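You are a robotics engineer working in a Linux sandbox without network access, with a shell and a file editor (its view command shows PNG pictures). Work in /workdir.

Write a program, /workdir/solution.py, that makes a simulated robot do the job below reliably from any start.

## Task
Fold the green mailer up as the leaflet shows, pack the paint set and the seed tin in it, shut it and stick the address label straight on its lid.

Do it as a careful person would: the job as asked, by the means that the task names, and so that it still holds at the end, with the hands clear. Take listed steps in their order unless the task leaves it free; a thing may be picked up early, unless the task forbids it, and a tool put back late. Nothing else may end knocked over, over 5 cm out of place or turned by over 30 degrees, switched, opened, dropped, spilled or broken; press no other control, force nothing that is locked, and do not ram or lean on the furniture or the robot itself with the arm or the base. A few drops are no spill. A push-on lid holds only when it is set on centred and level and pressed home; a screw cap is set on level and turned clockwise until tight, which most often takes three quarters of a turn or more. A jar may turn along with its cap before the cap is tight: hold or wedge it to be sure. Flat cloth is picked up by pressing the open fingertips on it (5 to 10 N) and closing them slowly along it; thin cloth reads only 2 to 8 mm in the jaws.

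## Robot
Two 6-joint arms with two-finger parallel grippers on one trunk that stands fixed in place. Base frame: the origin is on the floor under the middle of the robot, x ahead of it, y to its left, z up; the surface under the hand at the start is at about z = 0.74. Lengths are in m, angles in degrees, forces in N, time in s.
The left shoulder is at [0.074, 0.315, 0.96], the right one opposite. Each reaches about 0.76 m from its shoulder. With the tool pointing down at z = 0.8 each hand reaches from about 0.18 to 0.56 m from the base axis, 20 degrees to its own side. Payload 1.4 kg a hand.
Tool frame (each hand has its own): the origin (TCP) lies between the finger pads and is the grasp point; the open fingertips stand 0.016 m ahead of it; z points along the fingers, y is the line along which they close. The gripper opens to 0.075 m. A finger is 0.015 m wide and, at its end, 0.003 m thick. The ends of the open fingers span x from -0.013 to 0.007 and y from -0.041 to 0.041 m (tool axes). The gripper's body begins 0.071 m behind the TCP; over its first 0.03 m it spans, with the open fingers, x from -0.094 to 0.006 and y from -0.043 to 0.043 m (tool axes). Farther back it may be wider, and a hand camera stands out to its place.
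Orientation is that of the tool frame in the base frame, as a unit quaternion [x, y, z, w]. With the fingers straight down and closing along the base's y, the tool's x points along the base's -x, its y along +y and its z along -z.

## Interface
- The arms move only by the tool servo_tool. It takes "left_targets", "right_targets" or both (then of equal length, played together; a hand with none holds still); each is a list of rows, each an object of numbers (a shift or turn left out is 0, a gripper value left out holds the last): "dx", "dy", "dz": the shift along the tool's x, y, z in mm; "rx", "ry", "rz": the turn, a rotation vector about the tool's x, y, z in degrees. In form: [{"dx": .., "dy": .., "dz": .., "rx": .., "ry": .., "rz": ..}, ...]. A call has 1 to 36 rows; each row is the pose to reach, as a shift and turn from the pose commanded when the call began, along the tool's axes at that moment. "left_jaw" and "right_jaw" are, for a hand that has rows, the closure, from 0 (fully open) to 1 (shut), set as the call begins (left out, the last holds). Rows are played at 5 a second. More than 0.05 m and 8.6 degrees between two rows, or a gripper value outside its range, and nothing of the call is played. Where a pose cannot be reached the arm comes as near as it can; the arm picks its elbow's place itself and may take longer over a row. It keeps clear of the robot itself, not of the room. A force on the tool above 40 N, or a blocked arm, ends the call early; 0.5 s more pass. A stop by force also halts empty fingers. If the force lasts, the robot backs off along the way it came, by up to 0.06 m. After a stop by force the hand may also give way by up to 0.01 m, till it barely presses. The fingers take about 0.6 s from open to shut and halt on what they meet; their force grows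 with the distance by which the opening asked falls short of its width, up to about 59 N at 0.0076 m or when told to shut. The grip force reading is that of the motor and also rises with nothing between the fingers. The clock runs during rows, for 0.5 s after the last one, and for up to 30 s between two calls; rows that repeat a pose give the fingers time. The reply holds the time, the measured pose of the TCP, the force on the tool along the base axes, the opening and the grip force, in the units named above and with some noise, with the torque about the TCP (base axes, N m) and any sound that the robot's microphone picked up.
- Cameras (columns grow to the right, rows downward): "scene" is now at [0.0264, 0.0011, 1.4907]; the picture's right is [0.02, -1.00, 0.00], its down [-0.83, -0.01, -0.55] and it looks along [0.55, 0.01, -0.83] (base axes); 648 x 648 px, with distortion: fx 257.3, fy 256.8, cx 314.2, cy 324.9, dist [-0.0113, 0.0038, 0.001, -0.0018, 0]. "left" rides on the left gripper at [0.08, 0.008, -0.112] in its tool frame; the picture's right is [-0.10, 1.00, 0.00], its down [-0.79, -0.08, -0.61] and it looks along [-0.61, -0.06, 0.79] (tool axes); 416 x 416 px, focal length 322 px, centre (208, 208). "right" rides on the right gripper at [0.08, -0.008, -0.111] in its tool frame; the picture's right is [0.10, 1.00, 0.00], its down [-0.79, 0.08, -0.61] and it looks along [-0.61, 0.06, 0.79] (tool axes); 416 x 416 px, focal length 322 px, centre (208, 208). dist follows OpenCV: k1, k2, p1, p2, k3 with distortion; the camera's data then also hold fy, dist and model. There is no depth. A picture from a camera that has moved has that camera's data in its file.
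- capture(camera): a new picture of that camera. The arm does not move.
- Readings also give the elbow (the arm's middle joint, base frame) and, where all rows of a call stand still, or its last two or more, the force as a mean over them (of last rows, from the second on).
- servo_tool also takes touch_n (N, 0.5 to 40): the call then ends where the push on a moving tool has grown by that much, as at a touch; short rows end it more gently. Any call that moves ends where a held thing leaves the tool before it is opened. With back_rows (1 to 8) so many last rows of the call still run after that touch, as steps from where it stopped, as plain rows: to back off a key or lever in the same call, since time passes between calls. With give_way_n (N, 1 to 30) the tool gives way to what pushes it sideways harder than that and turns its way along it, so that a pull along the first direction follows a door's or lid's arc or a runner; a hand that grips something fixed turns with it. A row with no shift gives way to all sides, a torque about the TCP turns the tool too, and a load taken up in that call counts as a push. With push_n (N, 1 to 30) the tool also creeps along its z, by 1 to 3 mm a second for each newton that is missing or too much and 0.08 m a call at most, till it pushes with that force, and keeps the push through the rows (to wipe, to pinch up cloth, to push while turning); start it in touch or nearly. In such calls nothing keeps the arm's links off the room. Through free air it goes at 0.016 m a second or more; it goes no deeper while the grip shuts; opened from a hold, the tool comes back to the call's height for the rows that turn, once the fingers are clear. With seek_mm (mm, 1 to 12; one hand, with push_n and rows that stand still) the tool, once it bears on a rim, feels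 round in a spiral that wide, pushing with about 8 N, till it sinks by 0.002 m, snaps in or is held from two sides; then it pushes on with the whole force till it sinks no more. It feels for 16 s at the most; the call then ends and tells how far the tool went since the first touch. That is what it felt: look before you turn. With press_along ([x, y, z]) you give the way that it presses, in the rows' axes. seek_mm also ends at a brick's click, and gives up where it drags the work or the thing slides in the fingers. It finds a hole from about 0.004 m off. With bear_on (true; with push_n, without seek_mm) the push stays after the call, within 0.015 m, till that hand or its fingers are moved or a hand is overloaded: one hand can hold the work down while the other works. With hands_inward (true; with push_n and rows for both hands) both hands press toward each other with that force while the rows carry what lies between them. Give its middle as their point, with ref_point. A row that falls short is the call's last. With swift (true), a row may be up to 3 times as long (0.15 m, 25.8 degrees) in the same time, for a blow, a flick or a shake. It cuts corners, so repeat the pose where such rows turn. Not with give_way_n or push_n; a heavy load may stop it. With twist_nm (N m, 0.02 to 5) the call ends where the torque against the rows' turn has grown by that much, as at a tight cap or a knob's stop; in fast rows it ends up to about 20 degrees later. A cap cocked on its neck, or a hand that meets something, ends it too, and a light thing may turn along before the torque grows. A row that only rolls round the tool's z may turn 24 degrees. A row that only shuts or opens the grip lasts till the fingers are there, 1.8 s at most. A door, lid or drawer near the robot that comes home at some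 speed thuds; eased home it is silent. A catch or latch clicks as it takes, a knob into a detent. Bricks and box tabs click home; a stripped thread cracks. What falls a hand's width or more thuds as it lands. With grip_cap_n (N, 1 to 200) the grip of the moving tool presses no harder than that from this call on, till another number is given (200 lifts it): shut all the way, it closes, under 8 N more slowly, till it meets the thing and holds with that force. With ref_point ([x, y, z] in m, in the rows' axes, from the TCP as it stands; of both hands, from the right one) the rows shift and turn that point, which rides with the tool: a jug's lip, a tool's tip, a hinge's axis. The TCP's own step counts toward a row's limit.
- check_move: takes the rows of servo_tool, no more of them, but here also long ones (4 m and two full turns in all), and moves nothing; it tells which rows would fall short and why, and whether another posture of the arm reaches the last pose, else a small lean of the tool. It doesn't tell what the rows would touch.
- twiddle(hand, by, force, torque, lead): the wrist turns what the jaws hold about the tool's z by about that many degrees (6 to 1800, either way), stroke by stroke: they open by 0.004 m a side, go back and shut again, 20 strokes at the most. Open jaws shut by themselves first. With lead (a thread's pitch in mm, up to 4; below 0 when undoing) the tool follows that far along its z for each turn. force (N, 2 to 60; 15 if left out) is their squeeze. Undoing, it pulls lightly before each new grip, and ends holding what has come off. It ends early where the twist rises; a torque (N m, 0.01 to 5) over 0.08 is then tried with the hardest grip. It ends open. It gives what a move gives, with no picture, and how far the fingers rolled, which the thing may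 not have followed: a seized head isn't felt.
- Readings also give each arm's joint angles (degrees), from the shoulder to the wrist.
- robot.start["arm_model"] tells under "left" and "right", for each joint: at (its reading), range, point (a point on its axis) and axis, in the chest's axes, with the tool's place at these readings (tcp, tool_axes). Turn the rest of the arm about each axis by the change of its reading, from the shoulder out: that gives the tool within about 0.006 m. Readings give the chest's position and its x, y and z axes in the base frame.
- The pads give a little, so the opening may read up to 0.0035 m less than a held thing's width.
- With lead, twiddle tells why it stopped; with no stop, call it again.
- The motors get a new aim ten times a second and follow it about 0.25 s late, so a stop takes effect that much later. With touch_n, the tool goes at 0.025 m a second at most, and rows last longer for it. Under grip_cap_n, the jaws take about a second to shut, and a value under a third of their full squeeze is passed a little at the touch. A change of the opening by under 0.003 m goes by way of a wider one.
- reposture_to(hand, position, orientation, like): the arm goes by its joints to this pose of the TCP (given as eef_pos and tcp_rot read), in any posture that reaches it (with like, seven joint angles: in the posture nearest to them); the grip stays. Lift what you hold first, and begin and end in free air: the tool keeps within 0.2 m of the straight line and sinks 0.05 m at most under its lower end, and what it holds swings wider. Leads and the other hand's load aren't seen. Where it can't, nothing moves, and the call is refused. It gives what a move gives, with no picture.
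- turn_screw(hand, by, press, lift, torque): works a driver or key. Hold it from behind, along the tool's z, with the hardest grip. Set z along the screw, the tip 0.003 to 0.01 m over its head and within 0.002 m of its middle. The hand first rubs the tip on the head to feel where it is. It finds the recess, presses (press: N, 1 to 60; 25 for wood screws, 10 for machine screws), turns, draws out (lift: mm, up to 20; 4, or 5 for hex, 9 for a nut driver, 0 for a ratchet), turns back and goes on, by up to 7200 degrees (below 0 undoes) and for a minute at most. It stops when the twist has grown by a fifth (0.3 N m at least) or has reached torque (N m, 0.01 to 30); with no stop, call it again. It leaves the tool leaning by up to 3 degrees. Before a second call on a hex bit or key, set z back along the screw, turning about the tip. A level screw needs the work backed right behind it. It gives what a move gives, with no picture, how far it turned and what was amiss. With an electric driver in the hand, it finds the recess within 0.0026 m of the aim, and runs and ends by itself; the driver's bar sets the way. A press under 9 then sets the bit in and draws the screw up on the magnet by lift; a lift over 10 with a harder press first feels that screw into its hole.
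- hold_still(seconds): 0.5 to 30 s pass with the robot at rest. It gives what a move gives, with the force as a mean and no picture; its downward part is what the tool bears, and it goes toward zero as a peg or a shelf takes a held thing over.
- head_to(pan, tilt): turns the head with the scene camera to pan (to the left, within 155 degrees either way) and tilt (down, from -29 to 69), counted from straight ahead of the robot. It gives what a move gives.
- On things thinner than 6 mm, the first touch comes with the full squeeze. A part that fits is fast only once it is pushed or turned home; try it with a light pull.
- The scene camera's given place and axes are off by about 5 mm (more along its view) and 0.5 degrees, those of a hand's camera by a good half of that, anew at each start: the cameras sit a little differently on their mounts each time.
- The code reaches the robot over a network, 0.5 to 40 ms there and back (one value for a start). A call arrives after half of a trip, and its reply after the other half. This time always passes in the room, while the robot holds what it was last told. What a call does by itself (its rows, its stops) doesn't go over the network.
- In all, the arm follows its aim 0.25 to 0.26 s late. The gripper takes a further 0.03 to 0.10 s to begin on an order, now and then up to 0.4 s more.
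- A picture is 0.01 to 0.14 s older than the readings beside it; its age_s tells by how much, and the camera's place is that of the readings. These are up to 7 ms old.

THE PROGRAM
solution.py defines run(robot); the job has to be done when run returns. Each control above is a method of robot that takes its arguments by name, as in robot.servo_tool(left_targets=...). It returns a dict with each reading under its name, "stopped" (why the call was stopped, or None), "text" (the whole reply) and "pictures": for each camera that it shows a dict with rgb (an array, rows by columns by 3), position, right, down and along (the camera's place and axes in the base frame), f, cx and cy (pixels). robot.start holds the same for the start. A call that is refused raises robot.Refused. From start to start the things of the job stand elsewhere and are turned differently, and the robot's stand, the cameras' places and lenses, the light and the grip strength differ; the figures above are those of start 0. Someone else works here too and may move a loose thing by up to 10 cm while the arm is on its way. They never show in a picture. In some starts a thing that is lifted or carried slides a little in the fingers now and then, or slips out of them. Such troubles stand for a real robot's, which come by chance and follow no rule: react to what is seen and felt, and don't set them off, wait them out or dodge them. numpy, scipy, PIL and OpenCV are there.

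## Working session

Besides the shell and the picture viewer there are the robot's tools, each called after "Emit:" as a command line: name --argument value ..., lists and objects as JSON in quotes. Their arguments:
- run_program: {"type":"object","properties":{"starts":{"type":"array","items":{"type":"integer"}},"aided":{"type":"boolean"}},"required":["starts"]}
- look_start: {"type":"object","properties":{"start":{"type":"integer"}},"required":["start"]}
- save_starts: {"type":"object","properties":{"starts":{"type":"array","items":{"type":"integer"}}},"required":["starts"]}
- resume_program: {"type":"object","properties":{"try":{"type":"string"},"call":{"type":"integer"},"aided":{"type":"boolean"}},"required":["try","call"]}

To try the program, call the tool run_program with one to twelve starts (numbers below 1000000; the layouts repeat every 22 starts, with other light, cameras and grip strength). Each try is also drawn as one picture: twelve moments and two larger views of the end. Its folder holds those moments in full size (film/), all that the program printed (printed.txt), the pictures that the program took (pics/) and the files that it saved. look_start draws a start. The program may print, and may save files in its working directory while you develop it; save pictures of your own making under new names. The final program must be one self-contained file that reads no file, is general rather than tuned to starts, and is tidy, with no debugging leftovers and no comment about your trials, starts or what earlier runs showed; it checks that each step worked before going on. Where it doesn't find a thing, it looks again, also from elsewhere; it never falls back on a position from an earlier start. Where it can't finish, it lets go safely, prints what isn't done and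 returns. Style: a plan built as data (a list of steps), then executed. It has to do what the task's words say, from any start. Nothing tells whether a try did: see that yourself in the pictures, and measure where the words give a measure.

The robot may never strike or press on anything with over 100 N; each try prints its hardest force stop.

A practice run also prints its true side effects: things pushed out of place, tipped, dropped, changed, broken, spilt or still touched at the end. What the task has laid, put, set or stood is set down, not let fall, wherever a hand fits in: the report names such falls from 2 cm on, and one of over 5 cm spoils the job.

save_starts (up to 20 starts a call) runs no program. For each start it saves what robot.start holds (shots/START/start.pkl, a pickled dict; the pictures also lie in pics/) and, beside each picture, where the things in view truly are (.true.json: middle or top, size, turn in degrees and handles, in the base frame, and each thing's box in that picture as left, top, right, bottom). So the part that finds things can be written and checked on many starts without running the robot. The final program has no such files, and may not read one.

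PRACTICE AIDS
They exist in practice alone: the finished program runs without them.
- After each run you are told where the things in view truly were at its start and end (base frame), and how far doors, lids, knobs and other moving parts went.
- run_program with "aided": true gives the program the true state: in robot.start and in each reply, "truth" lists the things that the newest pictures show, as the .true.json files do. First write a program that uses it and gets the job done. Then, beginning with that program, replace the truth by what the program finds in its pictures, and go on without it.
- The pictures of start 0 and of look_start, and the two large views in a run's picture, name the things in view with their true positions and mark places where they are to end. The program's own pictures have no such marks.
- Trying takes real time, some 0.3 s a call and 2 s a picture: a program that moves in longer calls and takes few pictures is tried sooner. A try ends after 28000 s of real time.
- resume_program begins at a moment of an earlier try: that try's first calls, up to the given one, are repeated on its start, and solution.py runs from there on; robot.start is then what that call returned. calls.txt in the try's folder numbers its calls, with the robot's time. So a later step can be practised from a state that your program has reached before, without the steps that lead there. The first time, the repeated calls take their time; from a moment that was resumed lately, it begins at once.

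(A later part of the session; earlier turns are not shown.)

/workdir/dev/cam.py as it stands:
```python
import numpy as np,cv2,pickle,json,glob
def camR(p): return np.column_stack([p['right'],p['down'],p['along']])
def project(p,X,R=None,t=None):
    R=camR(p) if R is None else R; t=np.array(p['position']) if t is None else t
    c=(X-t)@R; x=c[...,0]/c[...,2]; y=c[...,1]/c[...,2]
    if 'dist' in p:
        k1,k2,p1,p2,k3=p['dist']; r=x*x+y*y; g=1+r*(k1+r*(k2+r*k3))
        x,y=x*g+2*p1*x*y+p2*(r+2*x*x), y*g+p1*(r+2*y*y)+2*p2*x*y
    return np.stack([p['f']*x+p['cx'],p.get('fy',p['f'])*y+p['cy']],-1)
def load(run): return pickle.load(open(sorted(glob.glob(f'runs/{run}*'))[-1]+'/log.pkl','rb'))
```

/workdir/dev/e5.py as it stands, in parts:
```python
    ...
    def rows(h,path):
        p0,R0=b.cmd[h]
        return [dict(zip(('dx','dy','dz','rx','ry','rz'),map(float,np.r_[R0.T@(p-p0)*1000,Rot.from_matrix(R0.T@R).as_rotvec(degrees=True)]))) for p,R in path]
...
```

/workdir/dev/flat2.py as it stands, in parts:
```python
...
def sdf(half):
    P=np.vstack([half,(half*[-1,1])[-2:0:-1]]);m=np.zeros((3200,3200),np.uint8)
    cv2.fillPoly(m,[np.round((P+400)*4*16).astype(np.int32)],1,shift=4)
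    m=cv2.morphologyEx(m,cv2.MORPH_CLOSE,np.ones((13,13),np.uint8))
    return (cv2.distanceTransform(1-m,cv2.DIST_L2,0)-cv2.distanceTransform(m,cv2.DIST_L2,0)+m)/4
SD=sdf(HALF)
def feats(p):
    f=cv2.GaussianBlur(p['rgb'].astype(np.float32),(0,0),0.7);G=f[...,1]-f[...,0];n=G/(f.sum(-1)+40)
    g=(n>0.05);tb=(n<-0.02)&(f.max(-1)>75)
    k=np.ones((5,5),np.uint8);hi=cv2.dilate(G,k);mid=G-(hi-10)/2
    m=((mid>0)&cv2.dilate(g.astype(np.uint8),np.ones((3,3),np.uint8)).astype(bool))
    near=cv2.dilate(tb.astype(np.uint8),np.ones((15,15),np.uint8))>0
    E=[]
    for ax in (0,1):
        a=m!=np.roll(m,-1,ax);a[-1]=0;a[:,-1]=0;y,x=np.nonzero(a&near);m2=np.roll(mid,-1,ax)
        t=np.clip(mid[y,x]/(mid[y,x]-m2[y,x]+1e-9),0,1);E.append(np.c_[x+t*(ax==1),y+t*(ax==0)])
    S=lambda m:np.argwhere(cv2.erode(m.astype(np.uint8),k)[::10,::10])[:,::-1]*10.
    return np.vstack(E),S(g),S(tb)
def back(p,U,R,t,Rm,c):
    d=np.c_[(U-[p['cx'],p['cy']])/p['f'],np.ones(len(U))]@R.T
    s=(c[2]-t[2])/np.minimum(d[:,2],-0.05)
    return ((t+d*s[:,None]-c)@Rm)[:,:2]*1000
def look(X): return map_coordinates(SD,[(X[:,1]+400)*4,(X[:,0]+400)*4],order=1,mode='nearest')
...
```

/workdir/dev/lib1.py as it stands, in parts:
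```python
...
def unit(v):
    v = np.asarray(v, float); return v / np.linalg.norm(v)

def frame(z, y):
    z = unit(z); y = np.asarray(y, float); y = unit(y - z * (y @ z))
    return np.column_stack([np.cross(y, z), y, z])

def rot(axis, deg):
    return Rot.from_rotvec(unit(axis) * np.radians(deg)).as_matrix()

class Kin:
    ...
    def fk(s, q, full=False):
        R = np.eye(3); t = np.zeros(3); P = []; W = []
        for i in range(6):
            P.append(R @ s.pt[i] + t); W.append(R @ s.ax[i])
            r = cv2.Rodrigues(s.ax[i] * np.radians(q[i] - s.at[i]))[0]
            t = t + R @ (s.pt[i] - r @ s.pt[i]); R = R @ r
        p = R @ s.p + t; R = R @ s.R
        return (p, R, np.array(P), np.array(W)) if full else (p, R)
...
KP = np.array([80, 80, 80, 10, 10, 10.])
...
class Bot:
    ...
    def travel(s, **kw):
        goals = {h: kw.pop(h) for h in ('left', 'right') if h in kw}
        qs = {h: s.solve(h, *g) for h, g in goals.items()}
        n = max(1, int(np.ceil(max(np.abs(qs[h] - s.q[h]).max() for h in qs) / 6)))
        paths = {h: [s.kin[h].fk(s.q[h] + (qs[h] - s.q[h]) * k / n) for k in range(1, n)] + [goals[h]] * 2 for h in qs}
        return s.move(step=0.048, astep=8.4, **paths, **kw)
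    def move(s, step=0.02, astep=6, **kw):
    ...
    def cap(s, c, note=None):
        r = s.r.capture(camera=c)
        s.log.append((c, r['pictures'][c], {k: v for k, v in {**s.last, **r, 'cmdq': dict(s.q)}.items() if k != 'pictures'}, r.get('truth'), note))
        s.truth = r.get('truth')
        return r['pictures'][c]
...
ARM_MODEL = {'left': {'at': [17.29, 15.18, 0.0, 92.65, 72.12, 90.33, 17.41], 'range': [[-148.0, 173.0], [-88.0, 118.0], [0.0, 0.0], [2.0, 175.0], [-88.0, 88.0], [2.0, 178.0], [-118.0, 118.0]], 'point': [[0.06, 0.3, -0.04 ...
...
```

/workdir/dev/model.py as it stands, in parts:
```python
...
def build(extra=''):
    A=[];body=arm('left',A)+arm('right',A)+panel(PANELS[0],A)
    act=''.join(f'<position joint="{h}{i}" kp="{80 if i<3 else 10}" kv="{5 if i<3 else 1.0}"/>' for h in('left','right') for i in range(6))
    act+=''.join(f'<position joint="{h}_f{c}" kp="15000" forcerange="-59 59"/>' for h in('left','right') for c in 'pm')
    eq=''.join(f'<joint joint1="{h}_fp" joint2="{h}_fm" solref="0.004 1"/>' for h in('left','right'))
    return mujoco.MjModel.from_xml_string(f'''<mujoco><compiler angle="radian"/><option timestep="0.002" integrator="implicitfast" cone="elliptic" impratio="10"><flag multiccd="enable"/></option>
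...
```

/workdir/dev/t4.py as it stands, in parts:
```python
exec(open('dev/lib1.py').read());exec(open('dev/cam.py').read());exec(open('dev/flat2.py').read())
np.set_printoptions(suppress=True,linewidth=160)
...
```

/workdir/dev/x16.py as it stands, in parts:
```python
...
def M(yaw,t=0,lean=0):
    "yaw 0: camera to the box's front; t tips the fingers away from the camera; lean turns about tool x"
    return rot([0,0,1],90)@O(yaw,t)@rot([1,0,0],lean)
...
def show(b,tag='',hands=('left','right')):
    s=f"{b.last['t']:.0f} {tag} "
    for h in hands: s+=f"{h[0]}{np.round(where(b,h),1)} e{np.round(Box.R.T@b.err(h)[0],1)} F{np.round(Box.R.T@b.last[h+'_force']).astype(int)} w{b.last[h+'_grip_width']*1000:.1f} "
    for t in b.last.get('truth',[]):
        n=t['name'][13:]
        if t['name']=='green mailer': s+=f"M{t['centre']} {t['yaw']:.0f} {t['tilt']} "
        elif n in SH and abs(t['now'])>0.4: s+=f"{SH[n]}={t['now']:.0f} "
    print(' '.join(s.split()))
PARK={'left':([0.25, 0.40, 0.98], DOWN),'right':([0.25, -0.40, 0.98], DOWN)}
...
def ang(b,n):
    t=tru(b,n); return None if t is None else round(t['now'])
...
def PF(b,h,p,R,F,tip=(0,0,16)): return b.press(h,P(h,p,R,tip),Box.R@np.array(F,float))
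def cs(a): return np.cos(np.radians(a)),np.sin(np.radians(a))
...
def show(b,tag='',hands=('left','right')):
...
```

View /workdir/tmp/a.png

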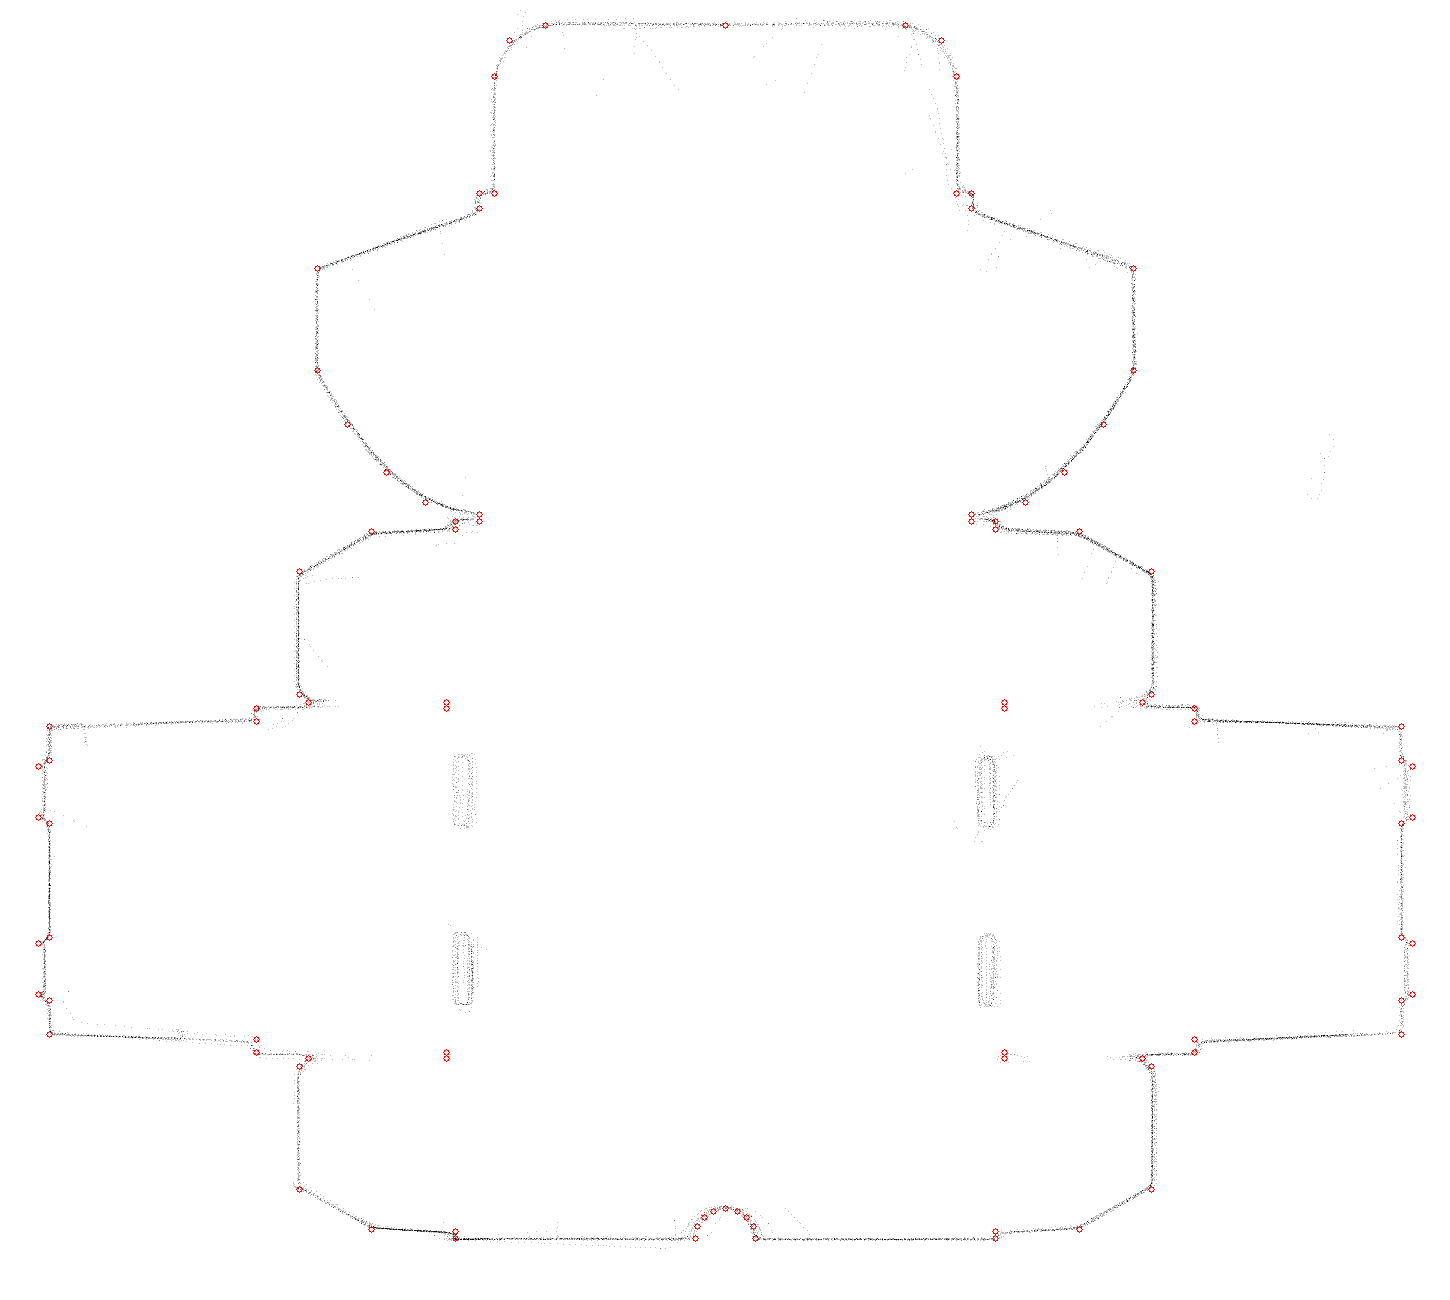

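```bash
cd /workdir; python3 - <<'EOF'
s=open('dev/flat2.py').read()
a=s.index('HALF=');b=s.index('def sdf')
s=s[:a]+"HALF=np.array([(0,-109.3),(4.5,-110.2),(8,-112.4),(10.5,-115.8),(11.5,-119.5),(90,-119.5),(90,-117.4),(118,-115.7),(142.2,-102.5),(142.2,-63),(141,-60),(137,-58.7),(93,-58.7),(93,-57.7),(156.4,-57.7),(158,-53.4),(225.3,-51.3),(225.3,-40),(227,-38.5),(227,-20.5),(225.3,-19),(225.3,19),(227,20.5),(227,38.5),(225.3,40),(225.3,51.3),(158,53.4),(156.4,57.7),(93,57.7),(93,58.7),(137,58.7),(141,60),(142.2,63),(142.2,102.5),(118,115.7),(90,117.4),(90,119.6),(82,119.6),(82,122),(91,123.7),(100,127.5),(113,136.7),(126,151.5),(136,169.5),(136,204),(82,223),(82,229),(77,229),(77,266),(75.5,273),(71,280),(65,283.7),(58,285.3),(0,285.3)],float)\n"+s[b:]
s=s.replace("    return (cv2.distanceTransform(1-m","    for sx in (1,-1):\n        for sy in (1,-1): cv2.rectangle(m,(int((400+sx*85)*4),int((400+sy*17.5)*4)),(int((400+sx*90)*4),int((400+sy*41.5)*4)),0,-1)\n    return (cv2.distanceTransform(1-m")
s=s.replace("near=cv2.dilate(tb.astype(np.uint8),np.ones((15,15),np.uint8))>0","near=(cv2.dilate(tb.astype(np.uint8),np.ones((15,15),np.uint8))>0)&~FM")
s=s.replace("def feats","FM=cv2.fillPoly(np.zeros((416,416),np.uint8),[np.array([(185,150),(232,150),(330,280),(416,310),(416,416),(0,416),(0,310),(86,280)])],1)>0\ndef feats")
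open('dev/flat2.py','w').write(s)
EOF
python3 dev/t4.py
cat > dev/t5.py <<'EOF'
exec(open('dev/lib1.py').read());exec(open('dev/cam.py').read());exec(open('dev/flat2.py').read())
np.set_printoptions(suppress=True,linewidth=200,precision=2)
L=load('020')[1:];F=pickle.load(open('tmp/poses20.pkl','rb'))
K={h:Kin(ARM_MODEL[h],np.array([0,0,0.96]),np.eye(3)) for h in('left','right')}
for h in K:
    k=K[h];print(h)
    for l,f in zip(L,F):
        if l[0]!=h or l[4]=='free': continue
        print(l[4],f[1],round(f[5],1),np.array(l[2][h+'_joint angles'])[[0,1,3,4,5,6]]-l[2]['cmdq'][h])
EOF
python3 dev/t5.py
```

```text
[0.9, 0.9, 0.7, 0.9, 0.8, 0.9, 0.9, 1.0, 0.9, 0.9, 0.9, 0.9, 0.9, 1.0, 1.0, 0.9, 0.6, 1.0, 0.9, 0.8, 0.9, 0.8, 1.0, 1.0, 0.9, 0.9, 0.9, 0.9, 1.0, 0.9, 1.0, 0.8, 1.0, 0.9, 1.0, 1.0, 0.8, 0.8, 0.9, 0.9, 0.9, 0.7, 1.0, 0.8, 0.8, 0.8, 0.9, 1.0, 0.9, 0.4, 0.6, 0.2, 0.7, 0.6, 0.6, 0.7, 0.8, 0.9, 0.9, 0.9, 0.9, 1.0, 0.8, 0.9, 0.9, 0.9, 0.7, 1.0, 0.9, 0.7, 0.9, 0.7, 1.0, 0.8, 0.9, 1.0, 1.0, 0.8, 0.8, 0.9, 1.0, 0.9, 1.0, 0.8, 0.9, 0.9, 0.8, 0.8, 0.8, 0.8, 0.8, 0.9, 0.8, 0.9, 0.9, 0.9, 0.6, 0.8, 0.8, 0.0, 0.8, 0.8, 0.8, 0.8, 0.7, 0.7, 0.7, 0.7, 0.7, 0.7, 0.7, 0.7]
left
('from', [15, 0, 0]) [ 2.67 -0.59 -2.79  0.49  3.11  3.28] 1.0 [ 0.18  0.39 -0.2   0.15 -0.16  0.32]
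('from', [-15, 0, 0]) [ 5.88 -0.7  -1.84  2.3   0.98  0.02] 0.8 [-0.12 -0.01  0.1   0.16 -0.16  0.12]
('from', [0, 15, 0]) [ 3.2  -1.65 -2.41  0.55  3.76  1.23] 1.0 [-0.11  0.48 -0.2   0.16 -0.16  0.03]
('from', [0, -15, 0]) [ 3.49 -2.87 -2.38  0.09  1.29  0.48] 0.9 [ 0.09 -0.32  0.2  -0.04 -0.16  0.23]
('from', [0, 0, 15]) [ 3.26 -2.17 -2.44  0.11  2.6   1.27] 1.0 [ 0.09 -0.41  0.    0.15 -0.16  0.13]
('from', [0, 0, -15]) [ 3.31 -2.79 -2.2   0.26  2.97  0.48] 1.0 [ 0.09  0.29  0.3  -0.05 -0.16  0.23]
('load', [0, 0, -4]) [ 5.43 -2.3  -0.93  0.52  0.13  1.41] 0.8 [-0.01 -0.87 -0.37  0.77 -0.44  0.17]
('load', [0, 0, -12]) [ 2.73 -2.61 -1.79 -0.34  0.84  4.27] 0.8 [-0.11 -2.38 -1.19  2.75 -1.3   0.16]
('load', [5, 0, -12]) [ 0.83 -2.35 -3.04  1.37  7.9   4.33] 0.9 [-0.82 -2.13 -1.1   4.66  3.27 -0.99]
('load', [-5, 0, -12]) [ 2.74 -1.22 -2.54  0.87  1.11  3.3 ] 0.9 [ 0.89 -2.49 -1.7   1.3  -6.06  1.22]
('load', [0, 5, -12]) [ 2.96 -0.67 -2.74 -0.54  3.31  2.89] 0.9 [ 0.42 -1.73  0.34  9.54 -2.15  0.11]
('load', [0, -5, -12]) [ 0.16 -1.46 -2.48  0.87  3.66  9.59] 0.7 [-0.04 -3.18 -2.65 -3.68 -0.03  0.32]
('load', [0, 0, -4]) [ 2.53 -0.15 -2.75  0.4   2.61  4.86] 1.0 [-0.01 -0.78 -0.47  0.97 -0.44  0.17]
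('from', [15, 0, 0]) [ 0.24 -0.69 -2.8   7.57  0.71  0.25] 0.8 [-0.    0.5  -0.14  0.14  0.01  0.23]
('from', [-15, 0, 0]) [ 2.03 -3.68 -2.43  5.62  2.39  0.26] 0.8 [-0.3   0.01 -0.24  0.14  0.01 -0.17]
('from', [0, 15, 0]) [ 0.39 -1.02 -2.77  7.9   3.79  1.05] 0.8 [-0.28  0.3  -0.43  0.54  0.01 -0.05]
('from', [0, -15, 0]) [ 0.1  -0.87 -2.88  7.85  0.61  0.46] 0.9 [ 0.02 -0.1  -0.24  0.25  0.01  0.15]
('from', [0, 0, 15]) [-0.38 -0.98 -3.01  8.05  2.57  0.42] 1.0 [ 0.01  0.01 -0.34  0.14  0.01  0.14]
('from', [0, 0, -15]) [ 0.04 -1.02 -2.93  7.75  3.22  0.74] 0.9 [ 0.11  0.41  0.26 -0.16  0.01  0.14]
('load', [0, 0, -4]) [ 0.03 -0.29 -1.33  9.47  0.04  0.38] 0.4 [ 0.11 -0.43 -0.48  0.56  0.31  0.06]
('load', [0, 0, -12]) [ 0.18 -0.25 -2.67  9.42  0.85  0.4 ] 0.6 [ 0.01 -2.02 -1.39  1.34  1.62  0.2 ]
('load', [5, 0, -12]) [-0.08 -0.11 -0.04 11.4   1.29  0.98] 0.2 [-0.8  -1.85 -0.56  3.81  6.2   0.26]
('load', [-5, 0, -12]) [-1.05 -0.84 -3.14  9.21 -1.76  1.82] 0.7 [ 1.01 -2.36 -1.95 -1.04 -2.46  0.07]
('load', [0, 5, -12]) [ 0.28 -0.28 -2.64  7.02  1.39  3.1 ] 0.6 [ 0.34 -1.53  0.3   7.69 -0.07  1.37]
('load', [0, -5, -12]) [ 0.99 -0.52 -2.75 12.43 -0.01 -0.82] 0.6 [-0.12 -2.78 -2.61 -5.02  3.71 -1.25]
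('load', [0, 0, -4]) [ 0.21 -1.56 -2.79  8.73  0.96 -0.72] 0.7 [ 0.01 -0.63 -0.29  0.47  0.51  0.16]
right
('from', [15, 0, 0]) [ -1.46  -0.04  -0.54   1.15 -12.38   0.39] 0.8 [-0.17 -0.36  0.32 -0.27  0.05 -0.28]
('from', [-15, 0, 0]) [ -2.34  -0.38  -0.71  -0.04 -10.06  -0.1 ] 0.8 [ 0.13  0.44 -0.08 -0.07  0.05  0.22]
('from', [0, 15, 0]) [ -1.55  -0.36  -0.68   0.24 -12.68   0.04] 0.8 [-0.06  0.45 -0.3   0.04  0.05 -0.06]
('from', [0, -15, 0]) [ -1.67  -0.06  -0.37   1.26 -10.47   0.68] 0.8 [ 0.14 -0.15 -0.   -0.25  0.05  0.24]
('from', [0, 0, 15]) [ -1.75  -0.79  -0.54   0.88 -10.16   0.83] 0.8 [ 0.13 -0.34 -0.   -0.16  0.05  0.12]
('from', [0, 0, -15]) [ -0.97  -0.26  -0.21   0.26 -11.98  -0.21] 0.9 [ 0.13  0.06  0.19 -0.06  0.05  0.12]
('load', [0, 0, -4]) [ -1.03  -0.72  -0.16   1.15 -10.2    1.04] 0.8 [ 0.03 -0.82 -0.21  0.47 -0.45  0.1 ]
('load', [0, 0, -12]) [-1.81 -2.97 -1.23  1.26 -8.13  0.25] 0.9 [ 0.03 -2.15 -1.32  1.7  -1.65  0.25]
('load', [5, 0, -12]) [-3.37 -1.08 -1.62  3.7  -5.04  0.36] 0.9 [ 0.99 -2.57 -2.15 -1.33 -5.74  1.3 ]
('load', [-5, 0, -12]) [ -2.1   -2.15  -1.3    1.77 -12.1    0.98] 0.9 [-0.53 -1.9  -0.62  5.23  2.33 -0.82]
('load', [0, 5, -12]) [-0.86 -0.03 -0.14  0.13 -7.88  0.29] 0.6 [ 0.51 -1.79  0.17  7.77 -4.06  0.15]
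('load', [0, -5, -12]) [ -0.94  -1.34  -0.44   5.02 -11.97   1.93] 0.8 [-0.24 -2.97 -2.54 -4.39  0.45  0.42]
('load', [0, 0, -4]) [ -0.94  -0.35  -0.23   1.73 -11.44   0.68] 0.8 [ 0.23 -0.81 -0.31  0.56 -0.35  0.3 ]
('from', [15, 0, 0]) [ 0.04 -0.13 -0.3   0.67  0.1  -0.53] 0.0 [ 0.02 -0.3   0.18 -0.22  0.07  0.11]
('from', [-15, 0, 0]) [ -0.09   0.7   -0.29   4.78 -10.89  -2.19] 0.8 [ 0.22  0.5  -0.22  0.08 -0.03  0.51]
('from', [0, 15, 0]) [ -0.8    0.78  -0.49   5.18 -12.33  -0.44] 0.8 [ 0.02  0.6  -0.22 -0.02  0.07  0.21]
('from', [0, -15, 0]) [  1.29   3.83  -0.15   7.96 -11.86  -1.04] 0.8 [ 0.12 -0.2   0.08 -0.42 -0.03  0.41]
('from', [0, 0, 15]) [-1.37  0.07 -0.42  4.48 -9.74 -1.09] 0.8 [ 0.02 -0.28 -0.15  0.08 -0.03  0.31]
('from', [0, 0, -15]) [ -0.59  -0.03  -0.35   3.58 -10.77  -0.07] 0.7 [ 0.02  0.12  0.25  0.09 -0.03  0.31]
('load', [0, 0, -4]) [-0.03 -0.34 -0.45  5.55 -9.26  0.17] 0.7 [ 0.02 -0.53 -0.37  0.37  0.08  0.09]
('load', [0, 0, -12]) [-0.22  0.61 -0.36  6.75 -8.88 -0.78] 0.7 [ 0.02 -2.19 -1.3   0.71  1.09  0.05]
('load', [5, 0, -12]) [ 0.32  0.22 -0.33  7.99 -6.5  -0.24] 0.7 [ 1.07 -2.49 -2.39 -3.43 -2.39  0.04]
('load', [-5, 0, -12]) [ -1.03   1.01  -0.69   6.44 -12.1    0.71] 0.7 [-0.75 -1.89 -0.09  5.04  4.87 -0.04]
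('load', [0, 5, -12]) [-0.98  0.54 -0.6   3.88 -7.97  0.03] 0.7 [ 0.59 -1.68  0.02  6.2  -1.52  1.1 ]
('load', [0, -5, -12]) [  0.88  -0.83  -0.49  10.58 -10.52  -0.59] 0.7 [-0.16 -2.7  -2.41 -4.7   4.11 -0.91]
('load', [0, 0, -4]) [ 0.13  0.04 -0.34  5.59 -9.56 -0.47] 0.7 [ 0.12 -0.62 -0.27  0.16  0.27  0.28]
```

```bash
cd /workdir; cat > dev/t6.py <<'EOF'
exec(open('dev/lib1.py').read());exec(open('dev/cam.py').read());exec(open('dev/flat2.py').read())
sys.path.insert(0,'dev');import model,mujoco
np.set_printoptions(suppress=True,linewidth=200,precision=2)
L=load('020')[1:];F=pickle.load(open('tmp/poses20.pkl','rb'))
K={h:Kin(ARM_MODEL[h],np.array([0,0,0.96]),np.eye(3)) for h in('left','right')}
m=model.build();d=mujoco.MjData(m)
c0=np.array([0.44,0.021,0.7428])
store={}
for h in K:
    k=K[h];V=[]
    for l,f in zip(L,F):
        if l[0]!=h or f[5]<0.55: continue
        q=np.array(l[2][h+'_joint angles'])[[0,1,3,4,5,6]]
        for i in range(6): d.joint(f'{h}{i}').qpos=np.radians(q[i])
        mujoco.mj_forward(m,d);g=-np.array([d.qfrc_bias[m.joint(f'{h}{i}').dofadr[0]] for i in range(6)])
        ext=np.radians(q-l[2]['cmdq'][h])*KP*(l[4][0]=='load')
        p,R,P,W=k.fk(q,True)
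        E=f[3];E=E[np.abs(look(back(l[1],E,*f[2],rot([0,0,1],-93.6),c0)))<1.5];E=E[::max(1,len(E)//70)]
        V.append(dict(p=l[1],q=q,g=g,ext=ext,tp=p,R=R,P=P,W=W,E=E,note=l[4],dirn=np.sign(l[2]['cmdq'][h]-q)))
    def campose(v,x,extra=0):
        tau=v['g']+v['ext']
        dq=x[:6]+x[12:18]*tau+x[18:24]*np.tanh(tau/[.3,.3,.3,.03,.03,.03])+x[24:30]*np.radians(v['q']-[0,40,80,50,90,0])+x[30:36]*v['dirn']+extra
        R=np.eye(3);t=np.zeros(3)
        for i in range(6):
            r=cv2.Rodrigues(v['W'][i]*np.radians(dq[i]))[0];t=t+R@(v['P'][i]-r@v['P'][i]);R=R@r
        p=v['p']
        return R@camR(p)@cv2.Rodrigues(np.radians(x[6:9]))[0],R@(p['position']+v['R']@x[9:12]/1000)+t,R@v['tp']+t-v['tp']
    def r1(v,x,extra=0): return look(back({**v['p'],'f':v['p']['f']*(1+x[40]/100)},v['E'],*campose(v,x,extra)[:2],rot([0,0,1],-93.6),c0+x[36:39]/1000))
    x=np.zeros(41);sig=np.r_[[3]*6,[.3]*3,[3]*3,[.3]*3,[1]*3,[.5]*6,[1]*6,[.3]*6,[2]*4,2]
    for name,idx in (('offs',list(range(12))),('comp',list(range(18))),('play',list(range(24))),('pos',list(range(24))+[36,37,38]),('f',list(range(24))+[36,37,38,40]),('gain',list(range(30))+[36,37,38,40]),('dir',list(range(39))+[40])):
        def res(y):
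            x[idx]=y;return np.r_[np.concatenate([r1(v,x) for v in V]),y/sig[idx]]
        for fs in ((5,1,.4) if name=='offs' else (.4,)):
            r=least_squares(res,x[idx]+1e-3,loss='soft_l1',f_scale=fs,x_scale=sig[idx],max_nfev=15);x[idx]=r.x
        print(h,name,round(r.cost),'rms',np.sqrt(np.mean(r.fun**2)).round(2),x[idx])
        if name=='f': store[h]=x.copy()
    print(np.array([np.sqrt(np.mean(r1(v,x)**2)) for v in V]).round(1))
    print('tcp err range',np.ptp([campose(v,x)[2]*1000 for v in V],axis=0))
EOF
time python3 dev/t6.py
```

```text
left offs 2162 rms 2.02 [ 0.64  0.75 -1.19  1.    2.19 -2.53 -0.05  0.42  0.33 -0.19  0.18 -1.66]
left comp 1448 rms 1.44 [ 0.74  0.7  -1.4   0.69  2.4  -2.47 -0.03  0.32  0.14  0.53  0.42 -1.25  0.27 -0.02  0.11  0.37  0.01 -0.97]
left play 1398 rms 1.42 [ 0.73  0.77 -1.44  0.69  2.38 -2.43 -0.02  0.33  0.22  0.65  0.34 -1.63  0.24 -0.03  0.12  0.29  0.2  -1.5  -0.01  0.02 -0.03  0.04 -0.07  0.18]
left pos 950 rms 1.05 [ 0.77 -0.1  -0.39  0.66  2.34 -2.49 -0.2   0.4   0.14  1.94  0.1  -1.89  0.35  0.    0.07  0.19  0.13 -0.72 -0.07 -0.    0.06  0.07  0.03  0.12 -4.6   1.82  0.08]
left f 835 rms 0.96 [ 0.7  -0.66  0.32  0.47  2.35 -2.76 -0.18  0.46 -0.11  1.57  0.13 -1.61  0.32  0.03  0.05  0.21  0.04 -0.39 -0.05 -0.02  0.06  0.07  0.1   0.07 -6.3   3.44  0.02 -0.42]
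left gain 802 rms 0.92 [ 0.84 -0.77  0.4   0.45  2.33 -2.74 -0.21  0.5  -0.11  1.6   0.   -1.51  0.38  0.03  0.05  0.21  0.    0.11 -0.1  -0.02  0.05  0.08  0.11  0.03 -0.16  0.22  0.13  0.06 -0.06 -0.01 -7.03  3.11 -0.01
 -0.5 ]
left dir 641 rms 0.77 [ 0.81 -0.77  0.44  0.49  2.29 -2.88 -0.28  0.5  -0.21  1.47  0.07 -1.4   0.34  0.04  0.03  0.21  0.03  0.04 -0.22 -0.02  0.05  0.11  0.14  0.04 -0.11  0.33  0.18  0.19  0.2   0.   -0.08 -0.04 -0.01
 -0.02 -0.09  0.05 -6.95  3.04 -0.   -0.52]
[0.8 0.6 0.6 0.4 0.5 0.5 0.6 0.5 0.7 1.1 0.9 0.8 0.7 0.7 1.1 1.  0.7 0.7 1.1 1.2 1.1 0.8 0.7 0.9 2.4 1.1 0.6 0.7 0.7 0.8 0.5 0.5 0.5 0.6 0.5 0.8 0.4 0.6 0.5 0.5 0.4 0.6 0.7 0.8 0.6 0.7 0.5 0.7 0.9
 0.5 0.5 0.6 0.5 0.6]
tcp err range [10.03  8.65 10.98]
right offs 3355 rms 2.91 [-0.53  2.03 -2.96  3.89  1.56  0.44  0.15 -0.37 -0.36 -0.59 -1.28 -2.39]
right comp 2647 rms 2.38 [-0.27  3.17 -3.71  3.61  2.26  0.53 -0.01 -0.08 -0.04 -0.2  -1.58 -2.29  0.2  -0.12  0.19  0.43  0.14 -0.97]
right play 2478 rms 2.25 [-0.23  3.46 -3.91  4.26  2.3   0.59  0.09 -0.09  0.1  -0.38 -1.88 -2.13  0.04 -0.14  0.18  0.07  0.27 -0.05  0.27  0.17 -0.46  0.3  -0.1   0.01]
right pos 1161 rms 1.17 [  0.48   1.38  -0.54   2.91   2.05   1.01  -0.34  -0.09  -0.2    0.18  -1.55  -0.57  -0.25  -0.02   0.09  -0.02   0.19  -0.31   0.56  -0.69   0.09   0.18  -0.02   0.08 -13.39  -0.23  -0.92]
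right f 1080 rms 1.12 [  0.43   1.15  -0.09   2.77   2.06   1.    -0.33  -0.05  -0.22   0.23  -1.68  -0.11  -0.24   0.     0.07   0.1    0.27  -0.26   0.51  -0.93   0.04   0.16   0.02   0.06 -13.7   -0.92  -1.13   0.22]
right gain 927 rms 1.03 [  0.65   1.35   0.19   2.62   1.96   0.9   -0.39  -0.09  -0.18  -0.03  -1.76  -0.07  -0.27  -0.     0.09   0.15   0.49   0.16   0.5   -1.07  -0.26   0.16   0.05  -0.03  -0.52   0.08   0.05   0.16
   0.21  -0.13 -13.56  -0.96  -0.82   0.09]
right dir 763 rms 0.89 [  0.64   1.19   0.49   2.64   1.97   1.05  -0.34  -0.    -0.31  -0.12  -2.03  -0.29  -0.26   0.02   0.04   0.28   0.31   0.2    0.44  -1.16  -0.27   0.16   0.05   0.04  -0.38  -0.08   0.03   0.27
   0.13  -0.06  -0.1   -0.03  -0.02  -0.02  -0.03  -0.09 -14.24  -0.88  -0.76   0.08]
[0.5 0.6 0.8 0.5 0.9 0.5 1.6 1.5 0.9 0.8 0.5 0.7 0.6 0.7 0.6 1.2 0.8 0.6 0.6 0.7 2.2 0.6 2.3 0.6 1.  0.8 0.5 0.7 0.5 1.6 0.6 0.6 0.8 0.7 1.  0.5 0.6 0.6 0.7 0.5 1.2 0.6 1.4 0.6 1.2 0.5 0.5 0.7 0.5
 0.4 0.5 0.6 0.7 0.7 0.8]
tcp err range [ 9.17 14.15 14.18]
real	0m36.644s
user	0m57.043s
sys	0m0.152s
```

```bash
cd /workdir; sed -i 's/^SD=sdf(HALF)/SD=cv2.GaussianBlur(sdf(HALF).astype(float),(0,0),1.5)/' dev/flat2.py; python3 dev/t4.py; python3 dev/t5.py | cut -c1-75 | head -28; python3 dev/t6.py
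```

```text
[0.9, 1.0, 0.8, 1.0, 0.8, 0.9, 0.9, 1.0, 0.9, 0.9, 0.9, 0.9, 0.9, 1.0, 1.0, 0.9, 1.0, 1.0, 0.9, 0.9, 0.9, 0.9, 0.9, 1.0, 0.9, 0.9, 0.9, 0.9, 0.9, 0.9, 1.0, 1.0, 1.0, 1.0, 1.0, 1.0, 1.0, 0.9, 0.9, 0.9, 0.9, 0.9, 1.0, 0.9, 0.8, 0.8, 0.9, 0.9, 0.9, 0.7, 0.7, 0.7, 0.7, 0.6, 0.7, 0.7, 0.9, 0.9, 0.9, 0.9, 0.9, 1.0, 1.0, 0.9, 0.9, 0.9, 0.8, 1.0, 1.0, 0.9, 0.9, 0.8, 1.0, 0.8, 0.9, 1.0, 1.0, 0.9, 1.0, 1.0, 1.0, 0.9, 1.0, 0.8, 0.9, 1.0, 1.0, 1.0, 1.0, 1.0, 1.0, 1.0, 0.9, 0.9, 0.9, 0.9, 0.9, 0.9, 0.9, 0.9, 0.8, 0.8, 0.8, 0.8, 0.7, 0.8, 0.7, 0.7, 0.7, 0.7, 0.8, 0.8]
left
('from', [15, 0, 0]) [ 2.95 -1.56 -2.66  0.08  2.57  2.17] 1.0 [ 0.18  0.39
('from', [-15, 0, 0]) [ 3.   -1.79 -2.33  0.55  3.97  2.17] 1.0 [-0.12 -0.0
('from', [0, 15, 0]) [ 2.65 -2.53 -2.41 -0.12  4.16  0.95] 1.0 [-0.11  0.48
('from', [0, -15, 0]) [ 2.99 -1.81 -2.6   0.28  2.24  2.39] 1.0 [ 0.09 -0.3
('from', [0, 0, 15]) [ 3.06 -1.77 -2.54  0.21  2.97  1.97] 1.0 [ 0.09 -0.41
('from', [0, 0, -15]) [ 3.03 -1.54 -2.45  0.61  3.62  2.19] 1.0 [ 0.09  0.2
('load', [0, 0, -4]) [ 0.01 -1.96 -3.44 -0.15  5.24  4.98] 1.0 [-0.01 -0.87
('load', [0, 0, -12]) [ 0.05 -1.7  -3.37 -0.2   4.02  6.02] 0.9 [-0.11 -2.3
('load', [5, 0, -12]) [ 1.51 -1.56 -3.01  1.73  7.73  4.19] 0.9 [-0.82 -2.1
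('load', [-5, 0, -12]) [-0.14 -1.64 -3.55  0.16  3.15  5.1 ] 0.9 [ 0.89 -2.
('load', [0, 5, -12]) [-0.82 -2.24 -3.79 -1.9   5.54  5.03] 0.9 [ 0.42 -1.7
('load', [0, -5, -12]) [ 0.24 -2.44 -3.1   3.84  5.32  4.73] 0.9 [-0.04 -3.
('load', [0, 0, -4]) [ 2.11  0.09 -3.03  0.51  3.17  5.12] 1.0 [-0.01 -0.78
('from', [15, 0, 0]) [ 1.37 -1.14 -2.97  6.82  1.98  2.98] 0.9 [-0.    0.5 
('from', [-15, 0, 0]) [ 1.49 -1.3  -2.68  7.4   3.08  3.5 ] 0.8 [-0.3   0.0
('from', [0, 15, 0]) [ 0.91 -1.13 -2.83  7.66  3.69  1.93] 0.8 [-0.28  0.3 
('from', [0, -15, 0]) [ 1.89 -1.46 -2.79  6.88  1.21  4.37] 0.9 [ 0.02 -0.1
('from', [0, 0, 15]) [ 0.49 -1.09 -2.95  7.71  2.5   2.41] 0.9 [ 0.01  0.01
('from', [0, 0, -15]) [ 0.68 -1.07 -2.9   7.52  2.97  1.87] 0.9 [ 0.11  0.4
('load', [0, 0, -4]) [ 1.24  0.5  -2.66  7.89  2.33  6.68] 0.7 [ 0.11 -0.43
('load', [0, 0, -12]) [ 1.43  0.26 -2.72  8.43  2.03  7.55] 0.7 [ 0.01 -2.0
('load', [5, 0, -12]) [ 0.55 -1.37 -2.49  8.52  5.19  6.78] 0.7 [-0.8  -1.8
('load', [-5, 0, -12]) [ 0.67  0.45 -2.9   8.74 -1.27  7.89] 0.7 [ 1.01 -2.
('load', [0, 5, -12]) [ 1.47  0.23 -2.65  6.45  1.93  7.17] 0.6 [ 0.34 -1.5
('load', [0, -5, -12]) [ 0.29 -1.17 -2.84 11.04  1.72  7.36] 0.7 [-0.12 -2.
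('load', [0, 0, -4]) [ 0.41 -0.4  -2.86  7.91  2.1   6.14] 0.7 [ 0.01 -0.63
right
left offs 2109 rms 1.88 [ 0.8   1.26 -1.74  1.29  2.48 -1.68 -0.26 -0.01  0.73  1.41  1.61 -3.88]
left comp 1456 rms 1.39 [ 0.74  1.63 -1.99  0.87  2.42 -2.27 -0.21  0.32  0.33  1.92  0.17 -3.87  0.4  -0.06  0.14  0.11 -0.26  1.51]
left play 1411 rms 1.4 [ 0.74  1.58 -1.96  0.78  2.41 -2.   -0.21  0.15  0.55  1.73  0.88 -4.05  0.42 -0.06  0.14  0.05  0.09 -0.89 -0.08  0.03  0.07  0.04 -0.12  0.26]
left pos 843 rms 0.93 [ 0.72 -2.06  1.11  0.65  2.34 -2.46 -0.19  0.27  0.11  2.03  0.94 -2.13  0.35  0.08 -0.01  0.3   0.05  0.47 -0.06 -0.03  0.07  0.07  0.13  0.05 -7.99  4.05  3.65]
left f 825 rms 0.92 [ 0.76 -1.77  1.06  0.52  2.33 -2.45 -0.26  0.31  0.11  1.21  0.74 -0.13  0.34  0.07  0.    0.29  0.2   0.02 -0.09 -0.03  0.06  0.08  0.12  0.03 -8.26  3.79  2.   -0.86]
left gain 798 rms 0.9 [  0.68  -2.31   1.22   0.96   2.34  -2.5   -0.18   0.3    0.06   1.14   0.8   -1.     0.34   0.07   0.02   0.3    0.19  -0.23  -0.09  -0.03   0.03   0.08   0.12   0.05   0.18   0.89   0.32   0.14
  -0.04   0.02 -10.02   4.64   5.29  -0.71]
left dir 638 rms 0.75 [ 0.73 -1.84  0.86  0.95  2.29 -2.45 -0.3   0.26  0.11  1.79  0.93 -2.    0.38  0.05  0.02  0.26  0.04  0.08 -0.23 -0.03  0.04  0.1   0.15  0.06  0.11  0.8   0.29  0.21  0.22  0.01 -0.09 -0.03 -0.01
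 -0.02 -0.08  0.05 -8.77  3.72  5.07 -0.31]
[0.7 0.5 0.6 0.4 0.5 0.4 0.6 0.5 0.7 0.9 0.9 0.7 0.7 0.6 1.2 0.8 0.6 0.6 1.3 1.2 1.  0.6 0.6 1.  2.3 0.9 0.9 0.6 0.8 0.7 0.5 0.5 0.5 0.5 0.4 0.8 0.4 0.6 0.5 0.6 0.5 0.6 0.6 1.  0.6 0.6 0.6 0.7 0.8
 0.6 0.6 0.7 0.6 0.7 0.6 0.8]
tcp err range [ 9.92  8.48 12.13]
right offs 3399 rms 2.98 [-0.63  2.35 -3.62  4.53  1.42 -0.09 -0.59 -0.63  0.08  1.97 -0.62 -0.32]
right comp 2650 rms 2.43 [-0.34  3.33 -4.28  4.19  2.15  0.42 -0.43 -0.25  0.04  1.76 -1.02  0.23  0.2  -0.12  0.2   0.38  0.36  0.28]
right play 2390 rms 2.27 [-0.35  3.09 -3.98  4.8   2.08  0.54 -0.27 -0.16  0.07  1.35 -1.71  1.68 -0.29 -0.11  0.15  0.25  1.1  -8.14  0.38  0.03 -0.59  0.35 -0.12  0.66]
right pos 909 rms 0.99 [  0.39  -1.55   1.65   2.47   2.02   0.63  -0.26  -0.09   0.09  -0.64  -1.74   1.25  -0.26   0.07   0.02   0.25   0.65   1.06   0.47  -0.03  -0.14   0.12   0.     0.03 -16.9   -3.31   0.31]
right f 906 rms 0.98 [  0.39  -1.45   1.65   2.4    2.02   0.63  -0.27  -0.11   0.08  -1.04  -1.65   2.    -0.27   0.07   0.03   0.25   0.72   0.82   0.45  -0.03  -0.13   0.12  -0.01   0.02 -17.04  -3.27  -0.31  -0.39]
right gain 850 rms 0.95 [  0.58  -0.41   1.3    2.23   1.98   0.65  -0.31  -0.2    0.02  -0.97  -1.31   0.18  -0.28  -0.     0.07   0.18   0.72  -0.35   0.45  -0.01  -0.11   0.14   0.02   0.12  -0.34   0.12  -0.11   0.13
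   0.26  -0.05 -16.7   -2.77  -0.26  -0.32]
right dir 731 rms 0.86 [  0.55  -0.32   1.2    2.39   2.01   0.63  -0.3   -0.27   0.05  -0.52  -1.08  -0.05  -0.23  -0.     0.05   0.19   0.52  -1.     0.35  -0.01  -0.14   0.15   0.03   0.2   -0.16   0.02  -0.18   0.1
   0.25  -0.02  -0.09  -0.03  -0.03  -0.03  -0.05  -0.06 -16.46  -2.14  -0.09  -0.15]
[0.5 0.5 0.6 0.6 0.8 0.5 1.5 1.7 1.  0.9 0.5 0.5 0.6 0.7 0.6 1.1 0.8 0.6 0.5 0.8 1.9 0.5 1.7 0.5 1.  0.9 0.5 0.7 0.7 1.7 0.6 0.6 0.8 0.8 1.  0.5 0.6 0.6 0.7 0.5 0.9 0.7 1.3 0.9 0.6 1.3 0.7 0.6 0.7
 0.5 0.5 0.6 0.8 0.7 0.7 0.7]
tcp err range [ 8.89 14.44 14.55]
```

```bash
cd /workdir; cat > dev/t7.py <<'EOF'
exec(open('dev/t6.py').read().split('store={}')[0])
def tw(w,P,tp): return np.r_[w,np.cross(w,tp-P)*1000*np.pi/180]
for h in K:
    k=K[h];rows=[];Y=[];RAW=[]
    for l,f in zip(L,F):
        if l[0]!=h or f[5]<0.75: continue
        q=np.array(l[2][h+'_joint angles'])[[0,1,3,4,5,6]]
        for i in range(6): d.joint(f'{h}{i}').qpos=np.radians(q[i])
        mujoco.mj_forward(m,d);g=-np.array([d.qfrc_bias[m.joint(f'{h}{i}').dofadr[0]] for i in range(6)])
        ext=np.radians(q-l[2]['cmdq'][h])*KP*(l[4][0]=='load');tau=g+ext
        p,R,P,W=k.fk(q,True);C={}
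        for i in range(6):
            t=tw(W[i],P[i],p);a=np.radians(q[i])
            C[f'off{i}']=t;C[f'tau{i}']=t*tau[i];C[f'g{i}']=t*g[i];C[f'play{i}']=t*np.tanh(tau[i]/[.3,.3,.3,.03,.03,.03][i]);C[f'dir{i}']=t*np.sign(l[2]['cmdq'][h][i]-q[i])*(l[4][0]!='load')
            for n in (1,2,3): C[f's{n}_{i}']=t*np.sin(n*a);C[f'c{n}_{i}']=t*np.cos(n*a)
        for j in range(3):
            e=np.eye(3)[j];C[f'baseT{j}']=np.r_[0,0,0,e];C[f'baseR{j}']=tw(e,P[0],p)
            C[f'camT{j}']=np.r_[0,0,0,R[:,j]];C[f'camR{j}']=tw(R[:,j],l[1]['position'],p)
        for i in range(1,5):
            C[f'len{i}']=np.r_[0,0,0,unit(P[i+1]-P[i])];C[f'twist{i}']=tw(unit(P[i+1]-P[i]),P[i],p);C[f'bend{i}']=tw(unit(np.cross(W[i],P[i+1]-P[i])),P[i],p)
        C['scale']=np.r_[0,0,0,(l[1]['position']-c0)*10]
        C['side']=np.r_[0,0,0,W[1]];C['rad']=np.r_[0,0,0,np.cross(W[1],[0,0,1])]
        Wt=np.linalg.cholesky(np.linalg.inv(np.linalg.inv(f[6])*2+np.diag([.15]*3+[.5]*3)**2)).T
        names=list(C);A=np.array(list(C.values())).T;rows.append(Wt@A);Y.append(Wt@f[1]);RAW.append((A,f[1],l[4]))
    A=np.vstack(rows);Y=np.concatenate(Y);S=[names.index(f'off{i}') for i in range(6)]
    def fit(S):
        x=np.linalg.lstsq(A[:,S],Y,rcond=None)[0];return np.mean((A[:,S]@x-Y)**2),x
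    print(h,len(Y),fit(S)[0].round(2),end=' ')
    for it in range(14):
        j=min((j for j in range(len(names)) if j not in S),key=lambda j:fit(S+[j])[0]);S.append(j);print(names[j],fit(S)[0].round(2),end='; ')
    x=fit(S)[1];print('\n',{names[j]:round(float(v),2) for j,v in zip(S,x)})
    print(np.std([a[:,S]@x-y for a,y,n in RAW if n=='free'],axis=0))
EOF
python3 dev/t7.py
```

```text
left 294 7.98 camT2 6.29; camR0 5.4; baseT0 4.61; baseR1 4.16; baseT1 3.81; camT0 3.5; camR2 3.24; tau2 3.01; camR1 2.81; tau4 2.64; play3 2.5; side 2.37; dir0 2.28; g4 2.23; 
 {'off0': 0.67, 'off1': 0.76, 'off2': -0.02, 'off3': 0.23, 'off4': 1.9, 'off5': -2.83, 'camT2': -3.37, 'camR0': -0.24, 'baseT0': 3.97, 'baseR1': -0.96, 'baseT1': -5.83, 'camT0': 2.1, 'camR2': -0.52, 'tau2': 0.09, 'camR1': -0.33, 'tau4': 1.09, 'play3': 0.11, 'side': 3.47, 'dir0': -0.06, 'g4': -0.73}
[0.3  0.22 0.35 1.18 1.22 1.18]
right 306 16.36 baseT0 9.13; g2 7.25; camR2 6.15; camR1 5.38; baseT1 4.87; tau1 4.39; tau4 4.0; tau3 3.76; baseR1 3.58; camT2 3.43; dir0 3.35; s1_1 3.25; tau2 3.13; s1_3 3.06; 
 {'off0': 0.33, 'off1': -1.48, 'off2': 2.06, 'off3': 1.9, 'off4': 1.75, 'off5': -0.22, 'baseT0': 14.92, 'g2': 0.01, 'camR2': 1.0, 'camR1': -0.38, 'baseT1': 2.84, 'tau1': 0.25, 'tau4': 1.09, 'tau3': 0.89, 'baseR1': -0.71, 'camT2': 1.84, 'dir0': -0.07, 's1_1': -1.85, 'tau2': -0.17, 's1_3': 0.58}
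[0.34 0.36 0.2  0.77 0.84 1.15]
```

```bash
cd /workdir; sed -i "s/s+=f\"{SH\[n\]}={t\['now'\]:.0f} \"/s+=f\"{SH[n]}={t['now']:.1f} \"/" dev/x16.py; cat > dev/e6.py <<'EOF'
def main(b):
    b.travel(**PARK,right_jaw=1,left_jaw=0.6); b.cap('scene')
    RH=M(90,38);tip=(3,15,16);L=['left']
    def RW(l):
        c,s=cs(l); return frame([s,0,-c],[-c,0,-s])@rot([0,1,0],-12)
    b.travel(right=P('right',[10,0,30],RH),left=P('left',[-237,0,25],RW(8),tip))
    b.move(right=[P('right',[10,0,9],RH),PF(b,'right',[10,0,6],RH,[0,0,-14])],left=[P('left',[-237,0,3],RW(8),tip),PF(b,'left',[-237,0,0],RW(8),[0,0,-3],tip)],step=0.008)
    b.move(left=PF(b,'left',[-225,0,0],RW(8),[9,0,-2],tip),right=PF(b,'right',[10,0,6],RH,[-3,0,-14]),step=0.006);show(b,'in')
    for a in (10,20,30,40,50,60,70):
        c,s=cs(a); f=9;n=1.5
        b.move(left=PF(b,'left',[-160-65*c,0,65*s],RW(8),[f*c+n*s,0,-f*s+n*c],tip),step=0.006);show(b,f'a{a}',L)
        if a==20:
            for i in range(2): b.last=b.r.hold_still(seconds=3);show(b,'  3s',L)
    b.cap('left');b.cap('scene')
    b.move(left=[P('left',[-160-65*c,0,65*s],RW(8),tip),P('left',[-190,0,90],RW(8),tip)]);show(b,'off',L)
    b.last=b.r.hold_still(seconds=5);show(b,'  5s',[])
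    a=ang(b,'left inner wall')+ang(b,'left wall top')
    if a<15: return
    def at(o,i,r=42):
        c,s=cs(o);c2,s2=cs(o+i)
        return P('left',[-93.1-66*c-r*c2,0,1.4+66*s+r*s2],RW(min(50,90-o-i)))
    b.move(left=[at(0,a,95),at(0,a)],left_jaw=0.6,step=0.01);show(b,'astride',L);b.cap('left')
    def rel(tag):
        show(b,tag,L)
        b.move(left=[b.cmd['left']]*4,left_jaw=0.1);show(b,'  open',[])
        b.last=b.r.hold_still(seconds=5);show(b,'  5s',[])
    b.move(left=[b.cmd['left']]*4,left_jaw=1)
    b.move(left=[at(0,a) for a in (50,60,70,80,90)],step=0.006);rel('i90')
    b.move(left=[b.cmd['left']]*4,left_jaw=1)
    b.move(left=[at(0,a) for a in (100,110,120)],step=0.006);rel('i120');b.cap('left');b.cap('scene')
    b.move(left=[b.cmd['left']]*4,left_jaw=1)
    b.move(left=[at(0,90),at(15,70),at(30,60),at(45,50),at(60,40),at(70,35)],step=0.006);rel('o70');b.cap('left');b.cap('scene')
EOF
cat dev/lib1.py dev/x16.py dev/e6.py > solution.py
```

```text
(no output)
```

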